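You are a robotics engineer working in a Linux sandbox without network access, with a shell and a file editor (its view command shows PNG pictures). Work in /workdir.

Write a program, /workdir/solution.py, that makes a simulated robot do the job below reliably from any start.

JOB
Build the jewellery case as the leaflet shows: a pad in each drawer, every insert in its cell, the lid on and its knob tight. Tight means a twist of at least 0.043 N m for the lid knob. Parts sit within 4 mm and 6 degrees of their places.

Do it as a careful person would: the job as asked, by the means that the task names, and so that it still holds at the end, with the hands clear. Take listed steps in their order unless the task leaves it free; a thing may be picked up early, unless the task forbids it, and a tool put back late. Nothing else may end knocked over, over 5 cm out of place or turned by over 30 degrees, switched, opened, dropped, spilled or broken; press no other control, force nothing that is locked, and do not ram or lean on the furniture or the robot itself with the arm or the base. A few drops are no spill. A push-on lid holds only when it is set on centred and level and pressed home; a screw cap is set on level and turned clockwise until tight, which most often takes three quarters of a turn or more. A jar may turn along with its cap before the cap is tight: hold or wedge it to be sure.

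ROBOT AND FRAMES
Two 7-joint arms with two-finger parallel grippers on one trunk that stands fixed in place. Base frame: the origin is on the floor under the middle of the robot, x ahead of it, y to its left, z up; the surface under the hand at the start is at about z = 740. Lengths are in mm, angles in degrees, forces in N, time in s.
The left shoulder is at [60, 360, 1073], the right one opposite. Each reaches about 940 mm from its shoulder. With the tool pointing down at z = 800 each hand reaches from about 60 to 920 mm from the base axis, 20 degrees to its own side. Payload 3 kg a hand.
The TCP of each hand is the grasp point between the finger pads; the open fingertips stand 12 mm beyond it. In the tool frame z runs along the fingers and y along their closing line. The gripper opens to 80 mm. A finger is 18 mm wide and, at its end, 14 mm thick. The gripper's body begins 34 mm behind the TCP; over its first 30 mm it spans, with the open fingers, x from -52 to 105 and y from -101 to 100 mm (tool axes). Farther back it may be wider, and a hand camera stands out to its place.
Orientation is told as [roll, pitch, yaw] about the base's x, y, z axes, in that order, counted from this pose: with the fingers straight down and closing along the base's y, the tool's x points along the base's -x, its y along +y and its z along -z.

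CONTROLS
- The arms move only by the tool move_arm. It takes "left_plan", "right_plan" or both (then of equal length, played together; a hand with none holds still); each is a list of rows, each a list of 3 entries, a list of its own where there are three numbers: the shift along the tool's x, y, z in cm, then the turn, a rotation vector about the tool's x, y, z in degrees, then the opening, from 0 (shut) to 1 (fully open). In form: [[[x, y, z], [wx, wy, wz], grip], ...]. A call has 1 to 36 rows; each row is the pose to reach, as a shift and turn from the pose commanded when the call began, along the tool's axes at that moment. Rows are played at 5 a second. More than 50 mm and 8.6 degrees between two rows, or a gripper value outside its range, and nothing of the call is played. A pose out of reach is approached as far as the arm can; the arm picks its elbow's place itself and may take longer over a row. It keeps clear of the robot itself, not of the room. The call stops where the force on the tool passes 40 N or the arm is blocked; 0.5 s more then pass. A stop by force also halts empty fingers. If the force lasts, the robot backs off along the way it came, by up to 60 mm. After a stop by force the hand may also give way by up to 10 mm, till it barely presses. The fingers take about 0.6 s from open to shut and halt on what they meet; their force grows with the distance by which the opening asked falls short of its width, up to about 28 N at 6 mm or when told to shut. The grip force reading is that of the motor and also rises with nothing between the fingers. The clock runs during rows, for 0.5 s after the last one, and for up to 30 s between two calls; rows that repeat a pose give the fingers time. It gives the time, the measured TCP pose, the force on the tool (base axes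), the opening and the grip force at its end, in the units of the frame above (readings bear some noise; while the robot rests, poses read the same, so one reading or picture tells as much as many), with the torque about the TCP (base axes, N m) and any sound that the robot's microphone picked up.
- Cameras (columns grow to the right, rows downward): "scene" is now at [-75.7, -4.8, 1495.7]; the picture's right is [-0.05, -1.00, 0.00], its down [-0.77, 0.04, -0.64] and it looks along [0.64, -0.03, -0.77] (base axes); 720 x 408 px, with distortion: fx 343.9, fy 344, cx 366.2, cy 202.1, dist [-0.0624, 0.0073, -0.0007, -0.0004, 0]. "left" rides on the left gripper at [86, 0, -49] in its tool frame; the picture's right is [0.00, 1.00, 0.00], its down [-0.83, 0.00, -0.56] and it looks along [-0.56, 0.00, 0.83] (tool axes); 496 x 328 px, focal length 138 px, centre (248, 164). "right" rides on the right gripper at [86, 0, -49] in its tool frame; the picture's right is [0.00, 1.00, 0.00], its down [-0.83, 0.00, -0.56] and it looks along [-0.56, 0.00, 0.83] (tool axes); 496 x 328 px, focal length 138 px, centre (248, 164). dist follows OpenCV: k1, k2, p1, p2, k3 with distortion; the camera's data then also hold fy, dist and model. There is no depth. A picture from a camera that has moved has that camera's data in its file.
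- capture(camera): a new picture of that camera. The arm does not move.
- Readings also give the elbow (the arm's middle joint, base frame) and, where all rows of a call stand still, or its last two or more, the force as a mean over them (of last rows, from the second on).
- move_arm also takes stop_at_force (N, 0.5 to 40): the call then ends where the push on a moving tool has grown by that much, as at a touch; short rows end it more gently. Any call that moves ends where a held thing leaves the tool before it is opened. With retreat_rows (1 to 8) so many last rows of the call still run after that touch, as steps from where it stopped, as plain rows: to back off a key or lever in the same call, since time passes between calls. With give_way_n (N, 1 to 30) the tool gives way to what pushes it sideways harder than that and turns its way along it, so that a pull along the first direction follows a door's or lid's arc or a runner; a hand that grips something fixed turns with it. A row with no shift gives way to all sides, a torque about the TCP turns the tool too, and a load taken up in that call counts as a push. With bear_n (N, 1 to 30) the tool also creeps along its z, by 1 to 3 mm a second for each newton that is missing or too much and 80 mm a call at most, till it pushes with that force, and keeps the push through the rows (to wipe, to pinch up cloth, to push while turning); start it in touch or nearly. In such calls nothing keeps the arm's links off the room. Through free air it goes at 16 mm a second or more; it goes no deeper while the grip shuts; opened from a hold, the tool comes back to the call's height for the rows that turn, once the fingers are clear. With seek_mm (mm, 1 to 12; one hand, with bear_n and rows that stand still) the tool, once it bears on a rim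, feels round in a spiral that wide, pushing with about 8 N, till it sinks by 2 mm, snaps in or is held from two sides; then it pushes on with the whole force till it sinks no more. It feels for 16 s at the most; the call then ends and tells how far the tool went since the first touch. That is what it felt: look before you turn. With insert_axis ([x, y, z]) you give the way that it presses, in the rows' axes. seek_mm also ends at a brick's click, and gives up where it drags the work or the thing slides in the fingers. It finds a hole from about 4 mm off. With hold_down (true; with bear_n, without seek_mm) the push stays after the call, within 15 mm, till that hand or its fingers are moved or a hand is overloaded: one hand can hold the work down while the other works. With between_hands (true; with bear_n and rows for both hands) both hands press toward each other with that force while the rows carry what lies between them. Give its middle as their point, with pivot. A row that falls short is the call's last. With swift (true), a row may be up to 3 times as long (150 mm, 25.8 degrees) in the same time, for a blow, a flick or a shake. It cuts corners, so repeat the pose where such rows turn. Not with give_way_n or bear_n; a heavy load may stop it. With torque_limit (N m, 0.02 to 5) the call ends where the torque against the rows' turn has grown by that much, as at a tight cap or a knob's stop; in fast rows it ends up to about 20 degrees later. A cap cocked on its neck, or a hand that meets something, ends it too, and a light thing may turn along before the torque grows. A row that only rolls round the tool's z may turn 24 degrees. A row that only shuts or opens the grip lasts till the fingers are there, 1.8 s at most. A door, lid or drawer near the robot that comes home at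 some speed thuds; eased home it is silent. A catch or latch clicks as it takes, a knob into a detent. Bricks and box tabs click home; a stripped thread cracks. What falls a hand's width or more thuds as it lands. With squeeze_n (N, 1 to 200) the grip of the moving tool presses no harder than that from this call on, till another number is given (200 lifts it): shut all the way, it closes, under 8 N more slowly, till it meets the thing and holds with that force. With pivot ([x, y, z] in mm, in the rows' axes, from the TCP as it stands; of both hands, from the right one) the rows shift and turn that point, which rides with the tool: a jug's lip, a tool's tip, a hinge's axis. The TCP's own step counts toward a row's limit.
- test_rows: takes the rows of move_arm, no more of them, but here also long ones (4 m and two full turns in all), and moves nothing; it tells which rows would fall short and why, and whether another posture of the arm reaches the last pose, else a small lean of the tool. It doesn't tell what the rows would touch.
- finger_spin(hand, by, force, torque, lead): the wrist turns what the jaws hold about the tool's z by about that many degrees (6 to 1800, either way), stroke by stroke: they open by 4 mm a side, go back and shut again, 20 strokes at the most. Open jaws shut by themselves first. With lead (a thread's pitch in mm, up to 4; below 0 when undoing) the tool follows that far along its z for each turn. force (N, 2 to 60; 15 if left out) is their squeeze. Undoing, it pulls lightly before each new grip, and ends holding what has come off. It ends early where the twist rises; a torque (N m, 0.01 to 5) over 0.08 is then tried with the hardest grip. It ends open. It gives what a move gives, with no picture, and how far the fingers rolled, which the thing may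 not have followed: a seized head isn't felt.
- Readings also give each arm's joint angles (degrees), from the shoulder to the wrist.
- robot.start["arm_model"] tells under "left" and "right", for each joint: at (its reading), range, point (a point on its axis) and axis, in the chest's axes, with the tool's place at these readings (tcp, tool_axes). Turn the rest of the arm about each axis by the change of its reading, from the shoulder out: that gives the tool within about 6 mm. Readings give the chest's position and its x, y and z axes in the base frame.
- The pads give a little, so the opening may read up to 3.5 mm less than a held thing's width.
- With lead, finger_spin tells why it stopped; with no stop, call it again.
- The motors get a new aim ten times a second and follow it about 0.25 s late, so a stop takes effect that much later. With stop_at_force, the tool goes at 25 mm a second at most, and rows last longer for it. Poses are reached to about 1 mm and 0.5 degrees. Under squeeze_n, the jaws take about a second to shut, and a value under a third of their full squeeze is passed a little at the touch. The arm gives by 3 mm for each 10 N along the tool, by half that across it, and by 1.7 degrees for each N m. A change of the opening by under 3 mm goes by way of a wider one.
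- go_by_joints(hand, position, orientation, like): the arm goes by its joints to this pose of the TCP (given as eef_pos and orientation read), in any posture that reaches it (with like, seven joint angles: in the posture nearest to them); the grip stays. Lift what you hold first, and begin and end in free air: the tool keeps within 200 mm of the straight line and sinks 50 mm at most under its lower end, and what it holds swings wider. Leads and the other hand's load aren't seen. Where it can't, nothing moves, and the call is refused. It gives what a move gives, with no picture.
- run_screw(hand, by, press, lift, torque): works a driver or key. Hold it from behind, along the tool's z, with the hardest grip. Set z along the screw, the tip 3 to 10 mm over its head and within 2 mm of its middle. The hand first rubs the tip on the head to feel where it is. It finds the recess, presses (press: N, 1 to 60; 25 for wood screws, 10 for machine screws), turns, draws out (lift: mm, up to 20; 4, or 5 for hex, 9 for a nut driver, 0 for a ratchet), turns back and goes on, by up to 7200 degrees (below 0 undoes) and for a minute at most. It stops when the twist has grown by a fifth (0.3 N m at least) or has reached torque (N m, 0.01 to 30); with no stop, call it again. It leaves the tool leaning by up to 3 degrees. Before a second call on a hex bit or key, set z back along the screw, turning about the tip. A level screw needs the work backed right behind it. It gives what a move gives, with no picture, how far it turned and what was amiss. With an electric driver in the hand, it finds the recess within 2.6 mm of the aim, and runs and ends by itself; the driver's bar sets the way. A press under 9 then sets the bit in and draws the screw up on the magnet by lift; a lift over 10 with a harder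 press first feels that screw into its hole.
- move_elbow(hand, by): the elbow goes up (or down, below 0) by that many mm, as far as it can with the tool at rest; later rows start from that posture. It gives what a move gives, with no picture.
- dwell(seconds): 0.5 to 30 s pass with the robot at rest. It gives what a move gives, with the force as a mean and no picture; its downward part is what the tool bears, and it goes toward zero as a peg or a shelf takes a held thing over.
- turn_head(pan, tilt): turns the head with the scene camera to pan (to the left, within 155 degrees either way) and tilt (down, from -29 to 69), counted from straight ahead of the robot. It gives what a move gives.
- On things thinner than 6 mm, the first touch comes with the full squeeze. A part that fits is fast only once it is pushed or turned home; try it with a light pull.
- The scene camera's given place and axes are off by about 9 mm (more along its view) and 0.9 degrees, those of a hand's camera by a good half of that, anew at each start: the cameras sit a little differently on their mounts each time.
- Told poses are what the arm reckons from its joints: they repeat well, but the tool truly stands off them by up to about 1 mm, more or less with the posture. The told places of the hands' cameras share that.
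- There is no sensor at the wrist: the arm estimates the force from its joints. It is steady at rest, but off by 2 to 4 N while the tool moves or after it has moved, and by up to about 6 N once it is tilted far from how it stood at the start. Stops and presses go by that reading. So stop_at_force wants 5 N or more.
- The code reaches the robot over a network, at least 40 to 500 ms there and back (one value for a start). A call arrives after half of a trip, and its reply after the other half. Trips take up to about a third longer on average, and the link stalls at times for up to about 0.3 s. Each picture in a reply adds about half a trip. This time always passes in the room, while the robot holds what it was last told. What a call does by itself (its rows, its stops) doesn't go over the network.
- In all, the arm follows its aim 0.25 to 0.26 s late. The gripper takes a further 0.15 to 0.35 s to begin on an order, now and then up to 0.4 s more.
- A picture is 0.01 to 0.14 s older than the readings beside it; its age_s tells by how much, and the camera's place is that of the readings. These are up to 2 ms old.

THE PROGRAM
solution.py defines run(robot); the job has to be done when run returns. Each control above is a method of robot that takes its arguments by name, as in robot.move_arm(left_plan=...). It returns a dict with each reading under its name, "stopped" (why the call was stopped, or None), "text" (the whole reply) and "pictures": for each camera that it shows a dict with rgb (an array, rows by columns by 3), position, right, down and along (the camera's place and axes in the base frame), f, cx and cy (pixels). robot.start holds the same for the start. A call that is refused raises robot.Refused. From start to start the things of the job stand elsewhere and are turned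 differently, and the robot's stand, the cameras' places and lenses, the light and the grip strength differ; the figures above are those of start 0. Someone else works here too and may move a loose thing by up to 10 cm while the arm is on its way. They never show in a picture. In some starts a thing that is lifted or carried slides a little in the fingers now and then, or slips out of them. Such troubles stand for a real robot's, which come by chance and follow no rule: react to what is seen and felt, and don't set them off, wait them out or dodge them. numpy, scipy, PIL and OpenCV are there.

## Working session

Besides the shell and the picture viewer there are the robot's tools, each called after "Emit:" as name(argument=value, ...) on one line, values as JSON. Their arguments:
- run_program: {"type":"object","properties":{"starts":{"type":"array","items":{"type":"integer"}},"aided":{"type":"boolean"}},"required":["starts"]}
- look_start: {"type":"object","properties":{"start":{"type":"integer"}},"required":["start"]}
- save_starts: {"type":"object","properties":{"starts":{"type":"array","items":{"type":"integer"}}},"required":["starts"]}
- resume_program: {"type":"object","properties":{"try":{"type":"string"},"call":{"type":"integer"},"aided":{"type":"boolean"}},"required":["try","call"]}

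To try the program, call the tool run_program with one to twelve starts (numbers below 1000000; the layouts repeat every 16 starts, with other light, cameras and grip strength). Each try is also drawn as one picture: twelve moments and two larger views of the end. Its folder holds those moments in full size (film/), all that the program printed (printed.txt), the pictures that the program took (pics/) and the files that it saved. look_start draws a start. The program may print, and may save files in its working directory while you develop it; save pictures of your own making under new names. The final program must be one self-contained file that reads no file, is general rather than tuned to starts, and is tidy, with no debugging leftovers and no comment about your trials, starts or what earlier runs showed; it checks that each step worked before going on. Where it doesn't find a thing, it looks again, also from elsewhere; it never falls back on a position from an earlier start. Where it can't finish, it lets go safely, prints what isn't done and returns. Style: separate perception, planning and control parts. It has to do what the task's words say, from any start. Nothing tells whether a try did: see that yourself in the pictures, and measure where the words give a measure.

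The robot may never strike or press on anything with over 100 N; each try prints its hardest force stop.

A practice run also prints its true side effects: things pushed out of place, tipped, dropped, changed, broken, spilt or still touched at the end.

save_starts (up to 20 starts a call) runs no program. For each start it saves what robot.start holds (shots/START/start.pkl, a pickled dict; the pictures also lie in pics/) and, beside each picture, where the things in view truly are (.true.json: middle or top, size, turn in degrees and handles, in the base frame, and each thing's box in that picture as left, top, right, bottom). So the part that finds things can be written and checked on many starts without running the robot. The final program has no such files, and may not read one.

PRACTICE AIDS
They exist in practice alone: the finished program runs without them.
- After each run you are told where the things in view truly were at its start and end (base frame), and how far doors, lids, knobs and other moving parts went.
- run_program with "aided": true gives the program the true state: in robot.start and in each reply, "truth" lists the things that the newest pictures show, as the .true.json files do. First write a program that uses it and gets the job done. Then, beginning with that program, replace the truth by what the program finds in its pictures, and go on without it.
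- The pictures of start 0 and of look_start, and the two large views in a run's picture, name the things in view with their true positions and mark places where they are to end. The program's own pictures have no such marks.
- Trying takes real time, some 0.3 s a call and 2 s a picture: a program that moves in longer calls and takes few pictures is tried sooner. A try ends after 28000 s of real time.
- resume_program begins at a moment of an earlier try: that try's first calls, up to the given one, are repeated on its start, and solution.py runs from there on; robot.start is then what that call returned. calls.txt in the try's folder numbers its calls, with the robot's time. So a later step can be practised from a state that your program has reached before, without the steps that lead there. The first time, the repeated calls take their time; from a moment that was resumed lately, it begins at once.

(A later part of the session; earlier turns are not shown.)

```bash
cd /workdir && cat src/38_bench.py src/40_reach.py src/50_arm.py src/60_build.py
```

```text
STOCK = [CASE, FULL_RACK, LID, KNOB] + [DRAWER, PAD, ROLL] * 3 + [STUD_PAD, PILLOW] * 2
LANDMARKS = [CASE, FULL_RACK, LID] + [DRAWER, PAD] * 3 + [STUD_PAD] * 2


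class Bench:
    """What is known of the table and of the things on it."""

    def __init__(self, things=(), ground=None):
        self.things, self.ground = list(things), ground

    def without(self, things):
        return Bench([thing for thing in self.things if not any(thing is out or thing.rides(out) for out in things)], self.ground)

    def take_stock(self, views):
        """Calibrates the cameras and finds all the parts. Returns the shapes that are missing."""
        landmarks = find(LANDMARKS, views, WHOLE_TABLE, least=0.04)
        if len(landmarks) < 3:
            return STOCK
        calibrate([thing for thing in landmarks if thing.shape not in (CASE, FULL_RACK)], views, (6, 4, 2.5))
        self.ground = Ground(views, find(LANDMARKS, views, WHOLE_TABLE))
        self.things = find(STOCK, views, WHOLE_TABLE, self.ground.room > 8)
        calibrate([thing for thing in self.things if thing.shape is not PILLOW], views, (2.5, 1.5))
        missing = list(STOCK)
        for thing in self.things:
            missing.remove(thing.shape)
        for rack in self.all(FULL_RACK):
            rack.shape = RACK
            self.things += [Thing(shape, seat, rack) for shape, seat in RACK_SEATS]
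        return missing

    def all(self, shape):
        return [thing for thing in self.things if thing.shape is shape]

    def loose(self):
        return [thing for thing in self.things if thing.host is None and thing.shape is not RACK]

    def near(self, thing, margin=60):
        return [other for other in self.things if other is not thing and np.linalg.norm(
            other.position[:2] - thing.position[:2]) < other.shape.radius + thing.shape.radius + margin]

    def measure(self, thing, view, freedom, reaches=(5, 3, 2, 1.5)):
        """Corrects a thing's pose from a close view. False, and no change, if the view doesn't show it there."""
        before = thing.pose
        support = fit_pose(thing, [view], np.array(freedom, float), self.near(thing), reaches)
        note("measure", thing, support, to_vector(inverse(before) @ thing.pose), view)
        if support < (0.35 if thing.shape is PILLOW else 0.5):
            thing.pose = before
            return False
        return True

    def measure_standing(self, thing, view):
        """The same for a thing that stands on the table."""
        before = thing.pose
        support = fit_standing(thing, [view], self.near(thing), (6, 3, 2, 1.5))
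        note("standing", thing, support, to_vector(inverse(before) @ thing.pose), view)
        if support < (0.35 if thing.shape is PILLOW else 0.5):
            thing.pose = before
            return False
        return True

    def search(self, thing, views, radius=160):
        """Looks for a thing that isn't where it was. True if it is found standing on the table."""
        grid = Grid(np.maximum(thing.position[:2] - radius - thing.shape.radius, WHOLE_TABLE.low),
                    np.minimum(thing.position[:2] + radius + thing.shape.radius, (1050, 750)))
        known = [other for other in self.things if other is not thing and not other.rides(thing)]
        allowed = self.ground.room_at(np.dstack([grid.x, grid.y])) > 5
        found = find([thing.shape], views, grid, allowed, known, 0.15)
        note("search", thing, [t.position for t in found])
        if found:
            turned = abs(wrap(yaw_of(found[0].pose) - yaw_of(thing.pose))) > 90
            thing.host, thing.pose = None, found[0].pose @ turn(z=180 * (thing.shape is CASE and turned))
        return bool(found)

    def keep_track(self, view, apart_from):
        """Follows the loose things in a view that have been moved since they were last seen."""
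        for thing in self.loose():
            if thing is not apart_from and np.linalg.norm(thing.position[:2] - view.tool[:2, 3]) < 200:
                edges = Edges(view, thing, self.near(thing, 120)).search(3)
                if len(edges.points) > 12 and edges.support(2.0) < 0.3:
                    self.search(thing, [view])

# ======================================================================================== planning

LONGEST_STRETCH = 695.0


class Reach:
    """Which tool poses an arm can take, and the ways between them."""

    def __init__(self, start, name):
        model = start["arm_model"][name]
        self.shoulder = np.add(start["chest position"], model["point"][1])
        self.side = 1.0 if name == "left" else -1.0
        low, high = model["range"][6]
        sense = -np.sign(np.dot(model["axis"][6], model["tool_axes"][2]))
        self.wrist_middle, self.wrist_span = sense * (low + high) / 2, (high - low) / 2

    def bearing(self, pose):
        x, y = pose[:2, 3] - self.shoulder[:2]
        return np.degrees(np.arctan2(y, x))

    def wrist_turn(self, pose):
        """The last joint's angle, counted from the middle of its range."""
        return wrap(tool_yaw(pose) - self.bearing(pose) - self.wrist_middle)

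    def stretch(self, pose):
        """The distance from the shoulder to the wrist."""
        axis = pose[:3, 2]
        to_flange = pose[:3, 3] - 210 * axis - self.shoulder
        outward = to_flange - (to_flange @ axis) * axis
        return np.linalg.norm(to_flange - 88 * outward / np.linalg.norm(outward))

    def cost(self, pose):
        """Grows as the pose nears the arm's limits; infinite beyond them."""
        sideways_lean = np.degrees(np.arcsin((turn(z=-self.bearing(pose)) @ pose)[1, 2]))
        wrist_room = self.wrist_span - abs(self.wrist_turn(pose)) - 1.3 * abs(sideways_lean)
        stretch = self.stretch(pose)
        if not 225 < stretch < LONGEST_STRETCH or wrist_room < 14:
            return np.inf
        return max(0.0, stretch - 620) / 60 + max(0.0, 35 - wrist_room) / 20

    def leg(self, start, goal, step=45.0):
        """Rows on a straight line that speed up and slow down gently, turning the way the wrist allows."""
        yaws = [self.wrist_turn(pose) + self.bearing(pose) + self.wrist_middle for pose in (start, goal)]
        ends = np.array([np.r_[to_vector(turn(z=-yaw) @ pose @ TOOL_DOWN)[3:5], yaw, pose[:3, 3]]
                         for yaw, pose in zip(yaws, (start, goal))])
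        change = ends[1] - ends[0]
        count = int(np.ceil(max(np.linalg.norm(change[3:]) / step, np.linalg.norm(change[:3]) / 7.5, 1)))
        speeds = np.convolve(np.ones(count), np.ones(min(count, 3)))
        states = ends[0] + np.cumsum(speeds)[:, None] / speeds.sum() * change
        return [standing(*state[3:], state[2]) @ turn(*state[:2]) @ TOOL_DOWN for state in states]

# ========================================================================================= control


class Trouble(Exception):
    """A step didn't work."""


class Arm:
    """One arm with its gripper and its camera."""

    def __init__(self, robot, name):
        self.robot, self.name = robot, name
        self.reach = Reach(robot.start, name)
        self.tool = Thing(hand_shape(FULL_OPENING), np.eye(4))
        self.read(robot.start)
        self.aim, self.grip = self.pose, min(self.opening, FULL_OPENING)
        self.camera = Camera(robot.start["pictures"][name], self.pose)
        self.load, self.parked = None, False

    def read(self, reply):
        angles = Rotation.from_euler("xyz", reply[self.name + "_orientation"], degrees=True)
        self.pose = self.tool.pose = make_pose(reply[self.name + "_eef_pos"], angles.as_matrix()) @ TOOL_DOWN
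        self.opening = reply[self.name + "_opening"]
        self.force = np.array(reply[self.name + "_wrist_force"], float)
        self.reply = reply

    def play(self, poses, grip=None, **options):
        """Plays rows through the poses. True if the last one was reached without a stop."""
        self.grip = self.grip if grip is None else float(np.clip(grip, 0, FULL_OPENING))
        while poses:
            rows = []
            for pose in poses[:36]:
                step = to_vector(inverse(self.aim) @ pose)
                rows.append([(step[:3] / 10).tolist(), step[3:].tolist(), self.grip / FULL_OPENING])
                if np.linalg.norm(step[3:]) > 130:
                    break
            self.read(self.robot.move_arm(**{self.name + "_plan": rows}, **options))
            self.aim, poses = poses[len(rows) - 1], poses[len(rows):]
            distance, angle = gap(self.aim, self.pose)
            if self.reply["stopped"] or distance > 6 or angle > 3:
                self.aim = self.pose
                return False
        return True

    def go(self, *goals, grip=None, step=45.0, rest=0, **options):
        """Straight legs through the goals, with so many still rows at the end."""
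        poses = [self.aim]
        for goal in goals:
            poses += self.reach.leg(poses[-1], goal, step)
        return self.play(poses[1:] + [poses[-1]] * rest, grip, **options)

    def arrive(self, goal, run_up, points):
        """Comes to the goal by way of the run-up, and again with a corrected aim while the joints'
        friction leaves the points (in the tool frame) off to the side."""
        aim, direction = goal, run_up / np.linalg.norm(run_up)
        for _ in range(5):
            if not self.go(make_pose(run_up) @ aim, aim, step=10, rest=3):
                return False
            error = apply(self.pose, points) - apply(goal, points)
            note("arrive", np.abs(error).max(axis=0))
            if np.abs(error - np.outer(error @ direction, direction)).max() < 0.3:
                break
            aim = aim @ inverse(self.pose) @ goal
        return True

    def feel(self, move, force=7.0, step=3.0):
        """Shifts the tool, stopping at a touch. Returns by how much it fell short."""
        start, length = self.aim, np.linalg.norm(move)
        before, count = self.pose[:3, 3], int(np.ceil(length / step))
        self.play([make_pose(move * k / count) @ start for k in range(1, count + 1)], stop_at_force=force)
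        note("feel", move, self.pose[:3, 3] - before, self.force, self.reply["stopped"])
        return length - (self.pose[:3, 3] - before) @ move / length

        self.play([self.aim], opening)

    def look(self):
        picture = self.robot.capture(camera=self.name)["pictures"][self.name]
        return View(picture, self.camera, self.pose, self.opening)


SURVEY = [(600, 200, 960, 70, -10), (620, 130, 1020, 0, 15), (620, 400, 1020, 0, 15), (600, 250, 960, -90, 0), (600, 230, 960, -180, 10)]


class Builder:
    """Does the steps of the job."""

    def __init__(self, robot):
        self.robot, self.bench = robot, Bench()
        self.arms = [Arm(robot, "left"), Arm(robot, "right")]
        self.planner = Planner(self.bench, self.arms)
        self.case, self.places = None, []

    # ------------------------------------------------------------------------------------- moving

    def park(self, arm):
        if not arm.parked:
            spot = shift(400, arm.reach.side * 540, 1050)
            yaw = tool_yaw(arm.aim) - arm.reach.bearing(arm.aim) + arm.reach.bearing(spot)
            self.travel(arm, tool_pose(spot[:3, 3], yaw), parking=True)
            arm.parked = True

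    def travel(self, arm, goal, grip=None, parking=False, rest=0):
        """Takes the tool to the goal over everything on the table."""
        for other in self.arms:
            if other is not arm and not parking:
                self.park(other)
        arm.parked = False
        level = self.planner.cruise(arm, goal, arm.load) if self.bench.ground else 0
        way = [raised(pose, level - pose[2, 3]) for pose in (arm.aim, goal) if pose[2, 3] < level - 0.5]
        if not arm.go(*way, goal, grip=grip, rest=rest):
            raise Trouble(f"the {arm.name} arm didn't get there: {arm.reply['stopped']}")

    # ------------------------------------------------------------------------------------ looking

    def survey(self):
        views = []
        for arm in self.arms:
            for x, y, z, yaw, pitch in SURVEY:
                self.travel(arm, tool_pose((x, arm.reach.side * y, z), arm.reach.side * yaw, pitch), FULL_OPENING, rest=3)
                views.append(arm.look())
        missing = self.bench.take_stock(views)
        if missing:
            raise Trouble("not found: " + ", ".join(shape.name for shape in missing))
        self.case = self.bench.all(CASE)[0]
        for side in (1, -1):
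            if not face_case(self.case, views):
                views += self.side_view(side)
        face_case(self.case, views)
        self.places = leaflet_places(self.case, self.bench.all(DRAWER), self.bench.all(LID)[0])

    def side_view(self, side):
        """A slanting view of one of the case's long sides, if an arm can get one."""
        space, points = Space(self.bench), hand_points(FULL_OPENING)
        for distance, yaw, arm in itertools.product((90, 50), (0, 45, -45), self.arms):
            tool = self.case.pose @ tool_pose((0, side * (55 + distance), 130), yaw - side * 90)
            if arm.reach.cost(tool) < np.inf and space.clearance(apply(tool, points)) > 15:
                self.travel(arm, tool, rest=3)
                return [arm.look()]
        return []

    def look_down(self, arm, tool, top, grip=None):
        self.travel(arm, self.planner.lookout(arm, tool, top), grip, rest=3)
        return arm.look()

    def check_standing(self, thing, view):
        """Measures a thing on the table anew, and searches round about if it has gone."""
        if not (self.bench.measure_standing(thing, view) or self.bench.search(thing, [view])):
            raise Trouble(f"the {thing.shape.name} isn't where it was")
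        self.bench.keep_track(view, thing)

    # ------------------------------------------------------------------------------------ handling

    def pick(self, plan):
        """Picks the thing up. False if it turns out to stand otherwise than planned for."""
        arm, thing, grasp = plan.arm, plan.thing, plan.grasp
        expected = thing.pose
        view = self.look_down(arm, grasp.on(thing), thing.position[2] + thing.shape.height, max(grasp.opening, 40))
        if thing.host is None:
            self.check_standing(thing, view)
        else:
            self.bench.measure(thing.host, view, ON_TABLE)
            self.bench.measure(thing, view, (2, 1, 0, 0.5, 0, 1))
        distance, angle = gap(expected, thing.pose)
        if distance > 6 or angle > 8:
            return False
        goal, depth = grasp.on(thing), thing.shape.height - grasp.tips + 6
        self.travel(arm, raised(goal, depth), grasp.opening, rest=1)
        if arm.feel(goal[:3, 3] - arm.pose[:3, 3], 8, 5) > 2.5:
            raise Trouble(f"the fingers landed on something at the {thing.shape.name}")
        arm.set_grip(0)
        note("grip", thing, arm.opening, grasp.width, arm.reply[arm.name + "_gripper_force"])
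        if not grasp.width - min(5, grasp.width - 0.5) < arm.opening < grasp.width + 2:
            raise Trouble(f"the fingers missed the {thing.shape.name}")
        offset = to_vector(inverse(goal) @ arm.pose) * (1, 0, 1, 0, 1, 0)
        thing.host, thing.seat, arm.load = arm.tool, inverse(grasp.pose @ from_vector(offset)), thing
        return True

    def let_go(self, arm, host, extra=7):
        thing, arm.load = arm.load, None
        thing.ride(host)
        arm.set_grip(arm.opening + extra)

    def stand(self, plan):
        """Stands the held thing on the table."""
        arm, thing = plan.arm, plan.thing
        goal = plan.goal @ inverse(thing.seat)
        self.travel(arm, raised(goal, 10))
        arm.feel(-10.3 * UP)
        self.let_go(arm, None, 10)
        thing.pose = plan.goal
        arm.go(raised(arm.aim, thing.shape.height - plan.grasp.tips + 12))

    def drag(self, plan):
        arm, thing = plan.arm, plan.thing
        start = thing.pose
        self.check_standing(thing, self.look_down(arm, plan.grasp.on(thing), TABLE_Z + thing.shape.height, 0))
        if gap(start, thing.pose)[0] > 6:
            return
        self.travel(arm, raised(plan.grasp.on(thing), 6))
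        arm.feel(-9 * UP, 5, 2)
        move = make_pose(plan.goal[:3, 3] - thing.position)
        arm.play(arm.reach.leg(arm.aim, move @ arm.aim, 8), bear_n=5)
        note("drag", arm.pose[:3, 3], arm.force, arm.reply["stopped"])
        arm.aim = arm.pose
        thing.pose = move @ thing.pose
        arm.go(raised(arm.aim, 15))

    def move_aside(self, thing, reserved, onward):
        for _ in range(4):
            plan = self.planner.move_aside(thing, reserved, onward)
            note("aside", thing, plan and (plan.cost, plan.arm.name, plan.goal[:2, 3]))
            if plan is None:
                plan = self.planner.drag(thing)
                if plan is None:
                    break
                self.drag(plan)
            elif self.pick(plan):
                return self.stand(plan)
        raise Trouble(f"the {thing.shape.name} can't be moved")

    def put_in(self, plan, place):
        arm, thing, host = plan.arm, plan.thing, place.host
        entry, release = place.way(plan.grasp, plan.goal)
        view = self.look_down(arm, host.pose @ entry @ plan.grasp.pose, host.position[2] + place.rim)
        base = host.host or host
        if not self.bench.measure(base, view, (30, 30, 0.3, 0, 0, 30)):
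            raise Trouble(f"the {base.shape.name} isn't where it was")
        if base is not host:
            self.bench.measure(host, view, (2, 2, 0.3, 0, 0, 1))
        seat = thing.seat
        self.bench.measure(thing, view, (3, 3, 3, 3, 3, 3), (4, 2.5, 1.5))
        thing.seat = seat
        self.bench.measure(thing, view, (1, 1, 0.03, 0.02, 0.02, 1), (2.5, 1.5))
        goal = host.pose @ entry @ inverse(thing.seat)
        move = (host.pose @ release - host.pose @ entry)[:3, 3]
        run_up = -12 * move / np.linalg.norm(move)
        self.travel(arm, make_pose(run_up) @ goal)
        arm.arrive(goal, run_up, apply(thing.seat, thing.shape.vertices))
        if thing.shape is KNOB:
            arm.feel(move - 8 * UP, 6, 1.5)
            for _ in range(3):
                arm.read(self.robot.finger_spin(hand=arm.name, by=720, force=15, torque=0.06, lead=0.8))
                note("spin", arm.pose[:3, 3], [line for line in arm.reply["text"].split("\n") if not line.startswith(("left_", "right_", "chest", "head"))])
                arm.aim, arm.grip = arm.pose, arm.opening
                if arm.reply["stopped"]:
                    break
        else:
            arm.feel(move - (3 * UP if thing.shape in (LID, LONG_DIVIDER, SHORT_DIVIDER) else 0), 7, 2.5)
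        self.let_go(arm, host)
        thing.seat = plan.goal
        if thing.shape is DRAWER:
            self.push_home(arm, thing)
        arm.go(raised(arm.aim, 30))
        view = self.look_down(arm, arm.aim, host.position[2] + place.rim, 60)
        self.bench.measure(base, view, (30, 30, 0.3, 0, 0, 30))
        self.bench.measure(thing, view, (3, 3, 3, 3, 3, 3), (4, 2.5, 1.5))
        thing.seat = plan.goal
        place.part = thing

    def push_home(self, arm, drawer):
        front = drawer.pose @ tool_pose((0, -DRAWER_SIZE[1] / 2 - 10.6, 22 + TIP + 1), 90, -8)
        back = drawer.pose[:3, 1] * -(DRAWER_LEFT_OUT + 20)
        arm.go(raised(arm.aim, 20))
        arm.go(raised(make_pose(back) @ front, 20), grip=0, rest=3)
        arm.go(make_pose(back) @ front)
        arm.feel(-back * (1 + 0.5 / np.linalg.norm(back)), 8, 5)
        arm.go(make_pose(back / 8) @ arm.aim)

    # ------------------------------------------------------------------------------------- the job

    def set_up_case(self):
        case, places = self.case, [place for place in self.places if place.part is None]
        with_lane = any(place.shape is DRAWER for place in places)
        site = self.planner.site(case, places, with_lane)
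        if site is None:
            raise Trouble("there is no room for the case")
        stays = gap(site, case.pose)[0] < 1
        for thing in self.planner.in_the_way(case, site, with_lane):
            def onward():
                start, case.pose = case.pose, site
                place = next(place for place in places if place.shape is thing.shape)
                plan = self.planner.direct(thing, place)
                case.pose = start
                return plan
            self.move_aside(thing, [Thing(CASE_ROOM, site)] + [Thing(LANE, site)] * with_lane, onward)
        while not stays:
            plan = self.planner.put_down(self.planner.picks(case, MOVING_GRASPS[CASE]), site, Space(self.bench, [case]))
            if self.pick(plan):
                return self.stand(plan)

    def fill(self, place):
        for _ in range(6):
            spare = [thing for thing in self.bench.all(place.shape) if thing.host is None or thing.host.shape is RACK]
            plan = cheapest(filter(None, (self.planner.direct(thing, place) for thing in spare)))
            note("fill", place.name, plan and (plan.cost, plan.arm.name, plan.thing.position))
            if plan is None:
                reserved = [Thing(CASE_ROOM, self.case.pose)] + [Thing(LANE, self.case.pose)] * (place.shape in (PAD, DRAWER))
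                self.move_aside(spare[0], reserved, lambda: self.planner.direct(spare[0], place))
            elif self.pick(plan):
                return self.put_in(plan, place)

    def build(self):
        if self.case is None:
            self.survey()
            checkpoint(self)
        if not any(place.part for place in self.places):
            self.set_up_case()
            checkpoint(self)
        for place in self.places:
            if place.part is None:
                self.fill(place)
                checkpoint(self)
        for arm in self.arms:
            self.park(arm)


def run(robot):
    Builder(robot).build()
```

```bash
cd /workdir && cat src/42_plan.py; cat dev/debug.py dev/lib.py mk.sh
```

```text
def lattice(xs, ys, z, pitch=7.0):
    x, y = (np.linspace(low, high, int(np.ceil((high - low) / pitch)) + 1) for low, high in (xs, ys))
    return np.array(list(itertools.product(x, y, [z])))


BODY_POINTS = np.concatenate([
    lattice((-23, 23), (-101, 101), -34), lattice((-33, 33), (-103, 103), -65, 12),
    lattice((-54, -23), (-20, 20), -42), lattice((23, 70), (-8, 8), -62), lattice((70, 110), (-24, 24), -44),
    lattice((-50, 50), (-100, 100), -110, 25), lattice((-60, 60), (-60, 60), -200, 40)])
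FINGER_POINTS = np.concatenate([lattice((-9, 9), (0, 14), TIP), lattice((-10, 10), (14, 19), -8), lattice((-11, 11), (19, 27), -24)])


def hand_points(opening):
    """Points on the underside of the gripper, in the tool frame."""
    finger = FINGER_POINTS + (0, opening / 2, 0)
    return np.concatenate([BODY_POINTS, finger, finger * (1, -1, 1)])


def base_points(shape):
    low, high = shape.vertices.min(axis=0), shape.vertices.max(axis=0)
    return lattice((low[0], high[0]), (low[1], high[1]), 0, 12)


class Space:
    """How high the table is covered, leaving out some things and those that ride on them."""

    def __init__(self, bench, without=()):
        heights = bench.ground.heights.copy()
        things = bench.without(without).things
        for corners in sorted((apply(thing.pose, thing.shape.vertices) for thing in things), key=lambda c: c[:, 2].max()):
            WHOLE_TABLE.paint(heights, corners, float(corners[:, 2].max()))
        heights = np.maximum(heights, bench.ground.heights)
        self.tight, self.wide = (cv2.dilate(heights, np.ones((size, size), np.uint8)) for size in (3, 9))

    def clearance(self, points):
        """The least height of the points over what lies under or beside them."""
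        return (points[:, 2] - self.wide[WHOLE_TABLE.cells(points)]).min()

    def cost(self, points):
        cells = WHOLE_TABLE.cells(points)
        if (points[:, 2] - self.tight[cells]).min() < 1.4:
            return np.inf
        return float((points[:, 2] - self.wide[cells]).min() < 1.4)


class Grasp:
    """A way to hold a part: the fingertips at a spot of its frame, closing across the given width.

    With a skew the open fingers come down turned by that angle, and the part turns to them as they shut."""

    def __init__(self, spot, yaw, width, pitch=0.0, skew=0.0, cost=0.0):
        x, y, self.tips = spot
        lean, twist = np.radians([abs(pitch), abs(skew)])
        self.pose = tool_pose((x, y, self.tips + 9 * np.sin(lean) + 5 * np.cos(lean)), yaw, pitch) @ shift(z=5 - TIP)
        self.width, self.skew = width, turn(z=skew)
        self.opening = min((width + 18 * np.sin(twist)) / np.cos(twist) + 11, FULL_OPENING)
        self.cost = cost + abs(pitch) / 20 + abs(skew) / 12
        self.points = hand_points(self.opening)

    def on(self, thing):
        """The tool's pose when the fingers shut on the thing."""
        return thing.pose @ self.skew @ self.pose


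def block_grasps(shape, tips, **options):
    return [Grasp((0, 0, tips), yaw, shape.size[1 - yaw // 90 % 2], **options) for yaw in (0, 90, 180, 270)]


def fitting_grasps(shape):
    """The grasps with which a part can be put in its place."""
    if shape is PAD:
        return [Grasp((0, y, 9), yaw, 45, cost=abs(y) / 20) for y in (0, -15, 15) for yaw in (90, 270)]
    if shape is DRAWER:
        return [Grasp((0, -28, 18), 90, DRAWER_SIZE[0], pitch=-8)]
    if shape is LONG_DIVIDER:
        return [Grasp((0, 0, 16), yaw, 2.4) for yaw in (0, 180)]
    if shape is SHORT_DIVIDER:
        return [Grasp((x, 0, 16), yaw, 2.4) for x in (-20, 20) for yaw in (0, 180)]
    if shape is ROLL:
        return [Grasp((0, 0, 9), yaw, shape.size[0]) for yaw in (90, 270)]
    if shape is STUD_PAD:
        return block_grasps(shape, 9)
    if shape is PILLOW:
        return block_grasps(shape, 12)
    if shape is LID:
        return [Grasp((0, 0, 14.2), yaw, 5, cost=0.5 * bool(yaw % 180)) for yaw in range(0, 360, 30)]
    if shape is KNOB:
        return [Grasp((0, 0, 9), yaw, 23.2) for yaw in range(0, 360, 30)]
    return []


def moving_grasps(shape):
    """The grasps with which a part can be moved on the table."""
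    grasps = []
    for pitch in (0, 15, -15, 30, -30):
        if shape is CASE:
            grasps += [Grasp((x, side * (CASE_SIZE[1] / 2 - 3), 45), yaw, 6, pitch, cost=abs(x) / 10)
                       for x in (0, -12, 12) for side in (-1, 1) for yaw in (0, 180)]
        elif shape in (PAD, DRAWER):
            grasps += [Grasp((0, y, shape.height / 4), yaw, shape.size[0], pitch, cost=abs(y) / 25)
                       for y in (0, -20, 20, -38, 38) for yaw in (90, 270)]
            if shape is DRAWER:
                grasps += [Grasp((0, DRAWER_SIZE[1] / 2 - 0.9, 19), yaw, 1.8, pitch, cost=2) for yaw in (0, 180)]
        elif shape is ROLL:
            grasps += block_grasps(shape, 3, pitch=pitch)
            grasps += [Grasp((0, 0, 3), yaw, shape.size[1], pitch, skew) for yaw in (0, 180) for skew in (-45, -30, -15, 15, 30, 45)]
        elif shape in (STUD_PAD, PILLOW):
            grasps += [grasp for skew in (0, -20, 20) for grasp in block_grasps(shape, shape.height / 4, pitch=pitch, skew=skew)]
        elif shape is KNOB:
            grasps += [Grasp((0, 0, 9), yaw, 23.2, pitch) for yaw in range(0, 360, 20)]
        elif shape is LID and abs(pitch) < 20:
            grasps += [Grasp((0, 0, 13.6), yaw, 5, pitch, cost=abs(pitch) / 10) for yaw in range(0, 360, 30)]
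    return grasps


SHAPES = (CASE, DRAWER, PAD, LONG_DIVIDER, SHORT_DIVIDER, ROLL, STUD_PAD, PILLOW, LID, KNOB)
FITTING_GRASPS = {shape: fitting_grasps(shape) for shape in SHAPES}
MOVING_GRASPS = {shape: moving_grasps(shape) for shape in SHAPES}
DRAGS = {shape: [Grasp((0, 0, shape.height), yaw, 0, pitch) for yaw in range(0, 360, 30) for pitch in (0, 15, -15)]
         for shape in (PAD, STUD_PAD, PILLOW)}
DRAWER_LEFT_OUT = 42.0


class Place:
    """Where a part belongs: its seat in a host, and the height of the rim over which it goes in."""

    def __init__(self, name, shape, host, seat, rim):
        self.name, self.shape, self.host, self.seat, self.rim = name, shape, host, seat, rim
        self.part = None

    def way(self, grasp, seat):
        """The part's poses in the host's frame just before it enters and where the fingers let go."""
        if self.shape is DRAWER:
            return shift(0, -DRAWER_SIZE[1] - 4, 1.4) @ seat, shift(0, -DRAWER_LEFT_OUT, 1.0) @ seat
        depth = self.rim - seat[2, 3]
        fingers_stay_out = self.shape in (PAD, ROLL, STUD_PAD, PILLOW)
        return raised(seat, depth + 3), raised(seat, depth + 1.5 - grasp.tips if fingers_stay_out else 0)

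    def seats(self):
        return [self.seat @ turn(z=angle) for angle in self.shape.symmetry]


def leaflet_places(case, drawers, lid):
    """The places in the leaflet's order."""
    rim, cell_x, cell_y = CASE_SIZE[2], 52.8, 25.1
    places = [Place("a pad in a drawer", PAD, drawer, shift(z=DRAWER_FLOOR), DRAWER_SIZE[2]) for drawer in drawers]
    places += [Place("a drawer in its bay", DRAWER, case, shift(bay * BAY_PITCH, (DRAWER_SIZE[1] - CASE_SIZE[1]) / 2, BAY_FLOOR), rim)
               for bay in (0, -1, 1)]
    places += [Place("the long divider", LONG_DIVIDER, case, shift(z=TRAY_FLOOR), rim)]
    places += [Place("a short divider", SHORT_DIVIDER, case, standing(x, 0, TRAY_FLOOR, 90), rim) for x in (-SLOT_X, SLOT_X)]
    places += [Place("a ring roll", ROLL, case, shift(-cell_x, y - cell_y, TRAY_FLOOR), rim) for y in (-15.8, 15.8, 0)]
    places += [Place("a stud pad", STUD_PAD, case, shift(x, -cell_y, TRAY_FLOOR), rim) for x in (0, cell_x)]
    places += [Place("a watch pillow", PILLOW, case, shift(x, cell_y, TRAY_FLOOR), rim) for x in (0, cell_x)]
    return places + [Place("the lid", LID, case, shift(z=rim - LID_SKIRT), rim),
                     Place("the knob", KNOB, lid, shift(z=STUD_TOP - 3), STUD_TOP)]


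Plan = collections.namedtuple("Plan", "cost arm thing grasp goal")
LANE = Shape("lane", [box(200, (-185, -50), (0, 1), "none")])
CASE_ROOM = Shape("room round the case", [box(*(CASE_SIZE[:2] + 50), (0, 1), "none")])


def in_lane(points):
    """Whether points of the case's frame lie where the drawers go in."""
    return (np.abs(points[..., 0]) < 100) & (points[..., 1] < 0) & (points[..., 1] > -185)


def cheapest(plans):
    return min(plans, key=lambda plan: plan.cost, default=None)


class Planner:
    """Chooses the arm, the grasp and, where things must make room, free places for them."""

    def __init__(self, bench, arms):
        self.bench, self.arms = bench, arms

    @staticmethod
    def pose_cost(arm, tool, grasp, space):
        cost = arm.reach.cost(tool)
        return cost + space.cost(apply(tool, grasp.points)) if cost < np.inf else cost

    def picks(self, thing, grasps, space=None):
        """The ways to pick a thing up, as plans without a goal."""
        space = space or Space(self.bench, [thing.host or thing])
        plans = [Plan(grasp.cost + self.pose_cost(arm, grasp.on(thing), grasp, space), arm, thing, grasp, None)
                 for grasp in grasps for arm in self.arms]
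        return sorted((plan for plan in plans if plan.cost < np.inf), key=lambda plan: plan.cost)

    def deliver(self, place, picks, space):
        """The best of the picks, completed by the seat in which it can put the thing, or None."""
        best = None
        for pick, seat in itertools.product(picks, place.seats()):
            if best is not None and pick.cost >= best.cost:
                break
            cost = pick.cost + max(self.pose_cost(pick.arm, place.host.pose @ pose @ pick.grasp.pose, pick.grasp, space)
                                   for pose in place.way(pick.grasp, seat))
            if cost < (np.inf if best is None else best.cost):
                best = pick._replace(cost=cost, goal=seat)
        return best

    def direct(self, thing, place):
        """The best way to take a thing to its place in one go, or None."""
        picks = self.picks(thing, FITTING_GRASPS[thing.shape])
        return self.deliver(place, picks, Space(self.bench, [thing, place.host])) if picks else None

    def can_serve(self, place):
        """Whether some arm could put a part in that place."""
        picks = [Plan(0, arm, None, grasp, None) for arm in self.arms for grasp in FITTING_GRASPS[place.shape]]
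        return self.deliver(place, picks, Space(self.bench, [place.host])) is not None

    def put_down(self, picks, pose, space):
        """The best of the picks with which the thing can be stood at a pose, or None."""
        plans = [pick._replace(cost=pick.cost + self.pose_cost(pick.arm, pose @ pick.grasp.pose, pick.grasp, space), goal=pose)
                 for pick in picks]
        return cheapest(plan for plan in plans if plan.cost < np.inf)

    def free_spots(self, thing, reserved):
        """Poses on the table that leave room round the thing, the roomy and near ones first."""
        taken = np.zeros(WHOLE_TABLE.x.shape, np.uint8)
        for other in self.bench.things + reserved:
            if other is not thing and not other.rides(thing):
                WHOLE_TABLE.paint(taken, apply(other.pose, other.shape.vertices))
        room = np.minimum(ndimage.distance_transform_edt(taken == 0) * WHOLE_TABLE.cell, self.bench.ground.room)
        centres = np.c_[WHOLE_TABLE.x[::6, ::6].ravel(), WHOLE_TABLE.y[::6, ::6].ravel()]
        centres = centres[room[WHOLE_TABLE.cells(centres)] > thing.shape.size[:2].min() / 2 + 8]
        spots = []
        for yaw in range(0, 360, 30):
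            outline = apply(turn(z=yaw), base_points(thing.shape))[:, :2]
            least = room[WHOLE_TABLE.cells(centres[:, None] + outline)].min(axis=1)
            costs = (40 - least.clip(0, 40)) / 8 + np.linalg.norm(centres - thing.position[:2], axis=1) / 200
            spots += [(cost, x, y, yaw) for cost, (x, y) in zip(costs[least > 10], centres[least > 10])]
        return sorted(spots)

    def move_aside(self, thing, reserved, onward):
        """A way to move a thing to a free spot from which onward() gives a plan for it, or None."""
        picks, start, best = self.picks(thing, MOVING_GRASPS[thing.shape])[:12], thing.pose, None
        space = Space(self.bench, [thing])
        for spot_cost, x, y, yaw in self.free_spots(thing, reserved) if picks else ():
            if best is not None and spot_cost + picks[0].cost + 1 > best.cost:
                break
            thing.pose = standing(x, y, TABLE_Z, yaw)
            plan = self.put_down(picks, thing.pose, space)
            after = plan and onward()
            if after is not None and (best is None or spot_cost + plan.cost + after.cost < best.cost):
                best = plan._replace(cost=spot_cost + plan.cost + after.cost)
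        thing.pose = start
        return best

    def drag(self, thing):
        """A way to draw a flat thing with the shut fingertips to where it can be picked up, or None."""
        picks, start, space = self.picks(thing, DRAGS.get(thing.shape, []))[:6], thing.pose, Space(self.bench, [thing])
        outline, best = apply(start, base_points(thing.shape)) + (0, 0, 2), None
        for heading in np.radians(np.arange(0, 360, 20)) if picks else ():
            for distance in range(10, 130, 10):
                step = shift(distance * np.cos(heading), distance * np.sin(heading))
                plan = self.put_down(picks, step @ start, space)
                if not plan or space.cost(apply(step, outline)) == np.inf or self.bench.ground.room_at(apply(step, outline)).min() < 3:
                    break
                thing.pose = plan.goal
                after = self.picks(thing, MOVING_GRASPS[thing.shape], space)
                if after and (best is None or plan.cost + after[0].cost + distance / 100 < best.cost):
                    best = plan._replace(cost=plan.cost + after[0].cost + distance / 100)
        thing.pose = start
        return best

    def movable(self, thing):
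        return bool(self.picks(thing, MOVING_GRASPS[thing.shape]) or self.drag(thing))

    def rough_sites(self, case, with_lane):
        """Poses for the case on the bare table, those with the fewest things in the way first."""
        things = [thing for thing in self.bench.things if thing.host is None and thing is not case]
        outlines = [apply(thing.pose, base_points(thing.shape))[:, :2] for thing in things]
        centres = np.array(list(itertools.product(np.arange(360.0, 760, 20), np.arange(-260.0, 261, 20))))
        choices = [(case.position[None, :2], yaw_of(case.pose), 0.0)] + [(centres, yaw, 1.5) for yaw in range(0, 360, 15)]
        sites = []
        for spots, yaw, cost in choices:
            axes = turn(z=yaw)[:2, :2]
            corners = [(x, y) for x in (-90, 0, 90) for y in (60, -60, -165 if with_lane else 0)]
            costs = cost + np.where(self.bench.ground.room_at(spots[:, None] + corners @ axes.T).min(axis=1) > 4, 0, np.inf)
            for arm in self.arms:
                costs = costs + (np.linalg.norm(spots - arm.reach.shoulder[:2], axis=1) - 620).clip(0) / 50
            for thing, outline in zip(things, outlines):
                local = (outline - spots[:, None]) @ axes
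                beside = (np.abs(local) - CASE_SIZE[:2] / 2).max(axis=2).min(axis=1)
                blocks = (beside < 14) | with_lane & in_lane(local).any(axis=1)
                costs = costs + np.where(blocks, {RACK: np.inf, LID: 2.5}.get(thing.shape, 1.2), 0.3 * (beside < 45))
            sites += [(cost, x, y, yaw) for cost, (x, y) in zip(costs, spots) if cost < np.inf]
        return sorted(sites)

    def in_the_way(self, case, site, with_lane):
        """The loose things that must be moved before the case can be filled at that site."""
        start, blockers = case.pose, []
        case.pose = site
        for thing in self.bench.loose():
            local = apply(inverse(site) @ thing.pose, base_points(thing.shape))[:, :2]
            if thing is not case and ((np.abs(local) - CASE_SIZE[:2] / 2).max(axis=1).min() < 14 * (gap(start, site)[0] > 1)
                                      or with_lane and in_lane(local).any()
                                      or not self.picks(thing, FITTING_GRASPS[thing.shape] + DRAGS.get(thing.shape, []))
                                      and not self.picks(thing, MOVING_GRASPS[thing.shape])):
                blockers.append(thing)
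        case.pose = start
        return blockers

    def site_cost(self, case, site, places, with_lane):
        """How much work it is to do the places with the case at that site."""
        blockers = self.in_the_way(case, site, with_lane)
        cleared = Planner(self.bench.without(blockers), self.arms)
        cost = sum({LID: 2.5}.get(thing.shape, 1.2) + 20 * (not self.movable(thing)) for thing in blockers)
        if gap(case.pose, site)[0] > 1:
            move = cleared.put_down(cleared.picks(case, MOVING_GRASPS[CASE]), site, Space(cleared.bench, [case]))
            cost += 1.5 + move.cost if move else np.inf
        start, spare = case.pose, [thing for thing in cleared.bench.things if thing.host is None or thing.host.shape is RACK]
        case.pose = site
        for place in places if cost < np.inf else ():
            thing = next((thing for thing in spare if thing.shape is place.shape), None)
            plan = thing and cleared.direct(thing, place)
            spare = [other for other in spare if other is not thing]
            if plan:
                cost += min(plan.cost, 3) / 3
            elif place.host is case and not cleared.can_serve(place):
                cost = np.inf
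                break
            elif thing:
                cost += 1.2
        case.pose = start
        return cost

    def site(self, case, places, with_lane):
        """The best pose for the case in which to do the remaining places, or None."""
        tried, best = [], (np.inf, None)
        for rough, x, y, yaw in self.rough_sites(case, with_lane):
            if len(tried) >= (14 if best[0] < 20 else 60):
                break
            if all(np.hypot(x - u, y - v) > 45 or abs(wrap(yaw - w)) > 25 for u, v, w in tried):
                tried.append((x, y, yaw))
                site = standing(x, y, TABLE_Z, yaw)
                best = min(best, (self.site_cost(case, site, places, with_lane), site), key=lambda pair: pair[0])
        note("site", len(tried), best[0], None if best[1] is None else (best[1][:2, 3], yaw_of(best[1])))
        return best[1]

    def cruise(self, arm, goal, load):
        """The height at which the tool, with what it holds, clears everything on its way to the goal."""
        points = hand_points(max(arm.opening, arm.grip))
        if load is not None:
            points = np.concatenate([points, apply(load.seat, base_points(load.shape))])
        space = Space(self.bench, [] if load is None else [load])
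        return max(pose[2, 3] - space.clearance(apply(pose, points)) for pose in [arm.aim] + arm.reach.leg(arm.aim, goal, 15)) + 14

    def lookout(self, arm, tool, top):
        """A pose over the given one from which the camera looks nearly straight down at that spot."""
        away = -tool[:3, 0] * (1, 1, 0) / np.linalg.norm(tool[:2, 0])
        pose = raised(tool, max(top + 65, TABLE_Z + 110) - tool[2, 3])
        space, points = Space(self.bench, [arm.tool]), hand_points(FULL_OPENING)
        for back in (50, 25, 0):
            look = make_pose(away * back) @ pose
            lift = max(0.0, 12 - space.clearance(apply(look, points)))
            if lift < 25 and arm.reach.cost(raised(look, lift)) < np.inf:
                break
        return raised(look, lift)


# ---- development only
import pickle, os, sys, types, io, time, traceback
np.set_printoptions(precision=2, suppress=True, linewidth=200)
_S = dict(calls=0, t=0, looks=0, bench=None)
_log = open("log.txt", "w")
_SHAPES = {s.name: s for s in (CASE, LID, KNOB, FULL_RACK, DRAWER, PAD, ROLL, STUD_PAD, PILLOW, RACK, LONG_DIVIDER, SHORT_DIVIDER)}


def _fmt(a):
    if isinstance(a, Thing): return a.shape.name
    if isinstance(a, View): return "v%d" % getattr(a, "n", -1)
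    if isinstance(a, (float, np.floating)): return "%.2f" % a
    if isinstance(a, (tuple, list)): return "(" + ",".join(_fmt(b) for b in a) + ")"
    return str(a)


def note(*a):
    _log.write("[%d %.0f] " % (_S["calls"], _S["t"]) + " ".join(_fmt(b) for b in a) + "\n"); _log.flush()
    if isinstance(a[-1], View) and hasattr(a[-1], "n"):
        pickle.dump([(t.shape.name, t.pose) for t in _S["bench"].things], open("look%03d.after" % a[-1].n, "wb"))


class _Proxy:
    def __init__(self, robot): self._r, self.start = robot, robot.start
    def __getattr__(self, name):
        def call(**kw):
            reply = getattr(self._r, name)(**kw)
            _S["calls"] += 1; _S["t"] = reply.get("t", _S["t"]); _S["reply"] = reply
            if reply.get("stopped") and name != "finger_spin" and "stop_at_force" not in kw: note("STOPPED", reply["stopped"])
            extra = [l for l in reply["text"].split("\n") if l.lower().startswith(("sound", "heard", "micro"))]
            if extra: note("SOUND", *extra)
            return reply
        return call


_look = Arm.look
def _dev_look(self):
    view = _look(self); view.n = _S["looks"]; _S["looks"] += 1
    things = [(t.shape.name, t.pose) for t in _S["bench"].things]
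    pickle.dump(dict(pic=_S["reply"]["pictures"][self.name], pose=self.pose, op=self.opening, arm=self.name, cam=dict(self.camera.__dict__),
                     things=things, call=_S["calls"], truth=_S["reply"].get("truth")), open("look%03d.pkl" % view.n, "wb"))
    return view
Arm.look = _dev_look


class _P(pickle.Pickler):
    def persistent_id(self, o):
        if isinstance(o, _Proxy): return "robot"
        if isinstance(o, Shape) and o.name in _SHAPES: return o.name
        if isinstance(o, type) and globals().get(o.__name__) is o and o.__module__ == __name__: return "class " + o.__name__


def checkpoint(builder):
    note("CHECKPOINT")
    for arm in builder.arms: arm.reply = {k: v for k, v in arm.reply.items() if k != "pictures"}
    _P(open("state%d.pkl" % _S["calls"], "wb")).dump((builder, _S["calls"], _S["looks"]))


def run(robot):
    robot = _Proxy(robot)
    if "arm_model" not in robot.start or robot.start["t"] > 0:
        class U(pickle.Unpickler):
            def persistent_load(self, i): return robot if i == "robot" else globals()[i[6:]] if i.startswith("class ") else _SHAPES[i]
        builder, _S["calls"], _S["looks"] = U(open(open("/workdir/tmp/resume.txt").read().strip(), "rb")).load()
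    else:
        builder = Builder(robot)
    _S["bench"] = builder.bench
    t0 = time.process_time()
    try:
        globals().get("experiment", Builder.build)(builder)
    except Exception:
        note("EXC", traceback.format_exc()); print(traceback.format_exc()[-600:])
    note("cpu", time.process_time() - t0)
import sys,time,glob,json,pickle,os
for f in sorted(glob.glob('/workdir/src/*.py')): exec(compile(open(f).read(),f,'exec'))
exec(open('/workdir/dev/vis.py').read())
def rd(r,n):
    return make_pose(r[n+'_eef_pos'],Rotation.from_euler('xyz',r[n+'_orientation'],degrees=True).as_matrix())@TOOL_DOWN
def survey(s,run='006'):
    d=pickle.load(open(glob.glob(f'/workdir/runs/{run}*_start{s}/survey.pkl')[0],'rb')); st=d['start']
    cams={n:Camera(st['pictures'][n],rd(st,n)) for n in('left','right')}
    vs=[]
    for v in sorted(d['views'],key=lambda v:abs(tool_yaw(v['pose']))+abs(v['pose'][1,3])/100):
        w=View(v['pic'],cams[v['arm']],v['pose'],v['op']); w.raw=v; vs.append(w)
    return vs,cams,st
def truth(s):
    return json.load(open(glob.glob(f'/workdir/shots/{s%16}/pics/*scene.true.json')[0]))['things']
SH={x.name:x for x in(CASE,LID,KNOB,FULL_RACK,DRAWER,PAD,ROLL,STUD_PAD,PILLOW,RACK,LONG_DIVIDER,SHORT_DIVIDER)}
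def solved(s):
    vs,cams,st=survey(s); a,b=pickle.load(open(f'/workdir/tmp/found{s}.pkl','rb'))
    for n in cams: cams[n].mount=b[n]
    return vs,cams,st,[Thing(SH[n],p) for n,p in a]
def g8(a,lo=0,hi=1): return cv2.cvtColor((soft(a,lo,hi)*255).astype(np.uint8)[::-1,::-1].copy(),cv2.COLOR_GRAY2BGR)
def note(*a): pass
class FakeArm:
    def __init__(s,st,n): s.name=n; s.reach=Reach(st,n)
def bench(s):
    a,g,st=pickle.load(open(f'/workdir/tmp/bench{s}.pkl','rb')); th=[Thing(SH[n],p) for n,p,h in a]
    for t,(n,p,h) in zip(th,a): t.host=None if h is None else th[h]
    G=Ground.__new__(Ground); G.__dict__=g
    return Bench(th,G),st
#!/bin/bash
cd /workdir; cat src/*.py dev/debug.py $@ > solution.py; python -c "
import py_compile;py_compile.compile('solution.py',doraise=True)"; date
```

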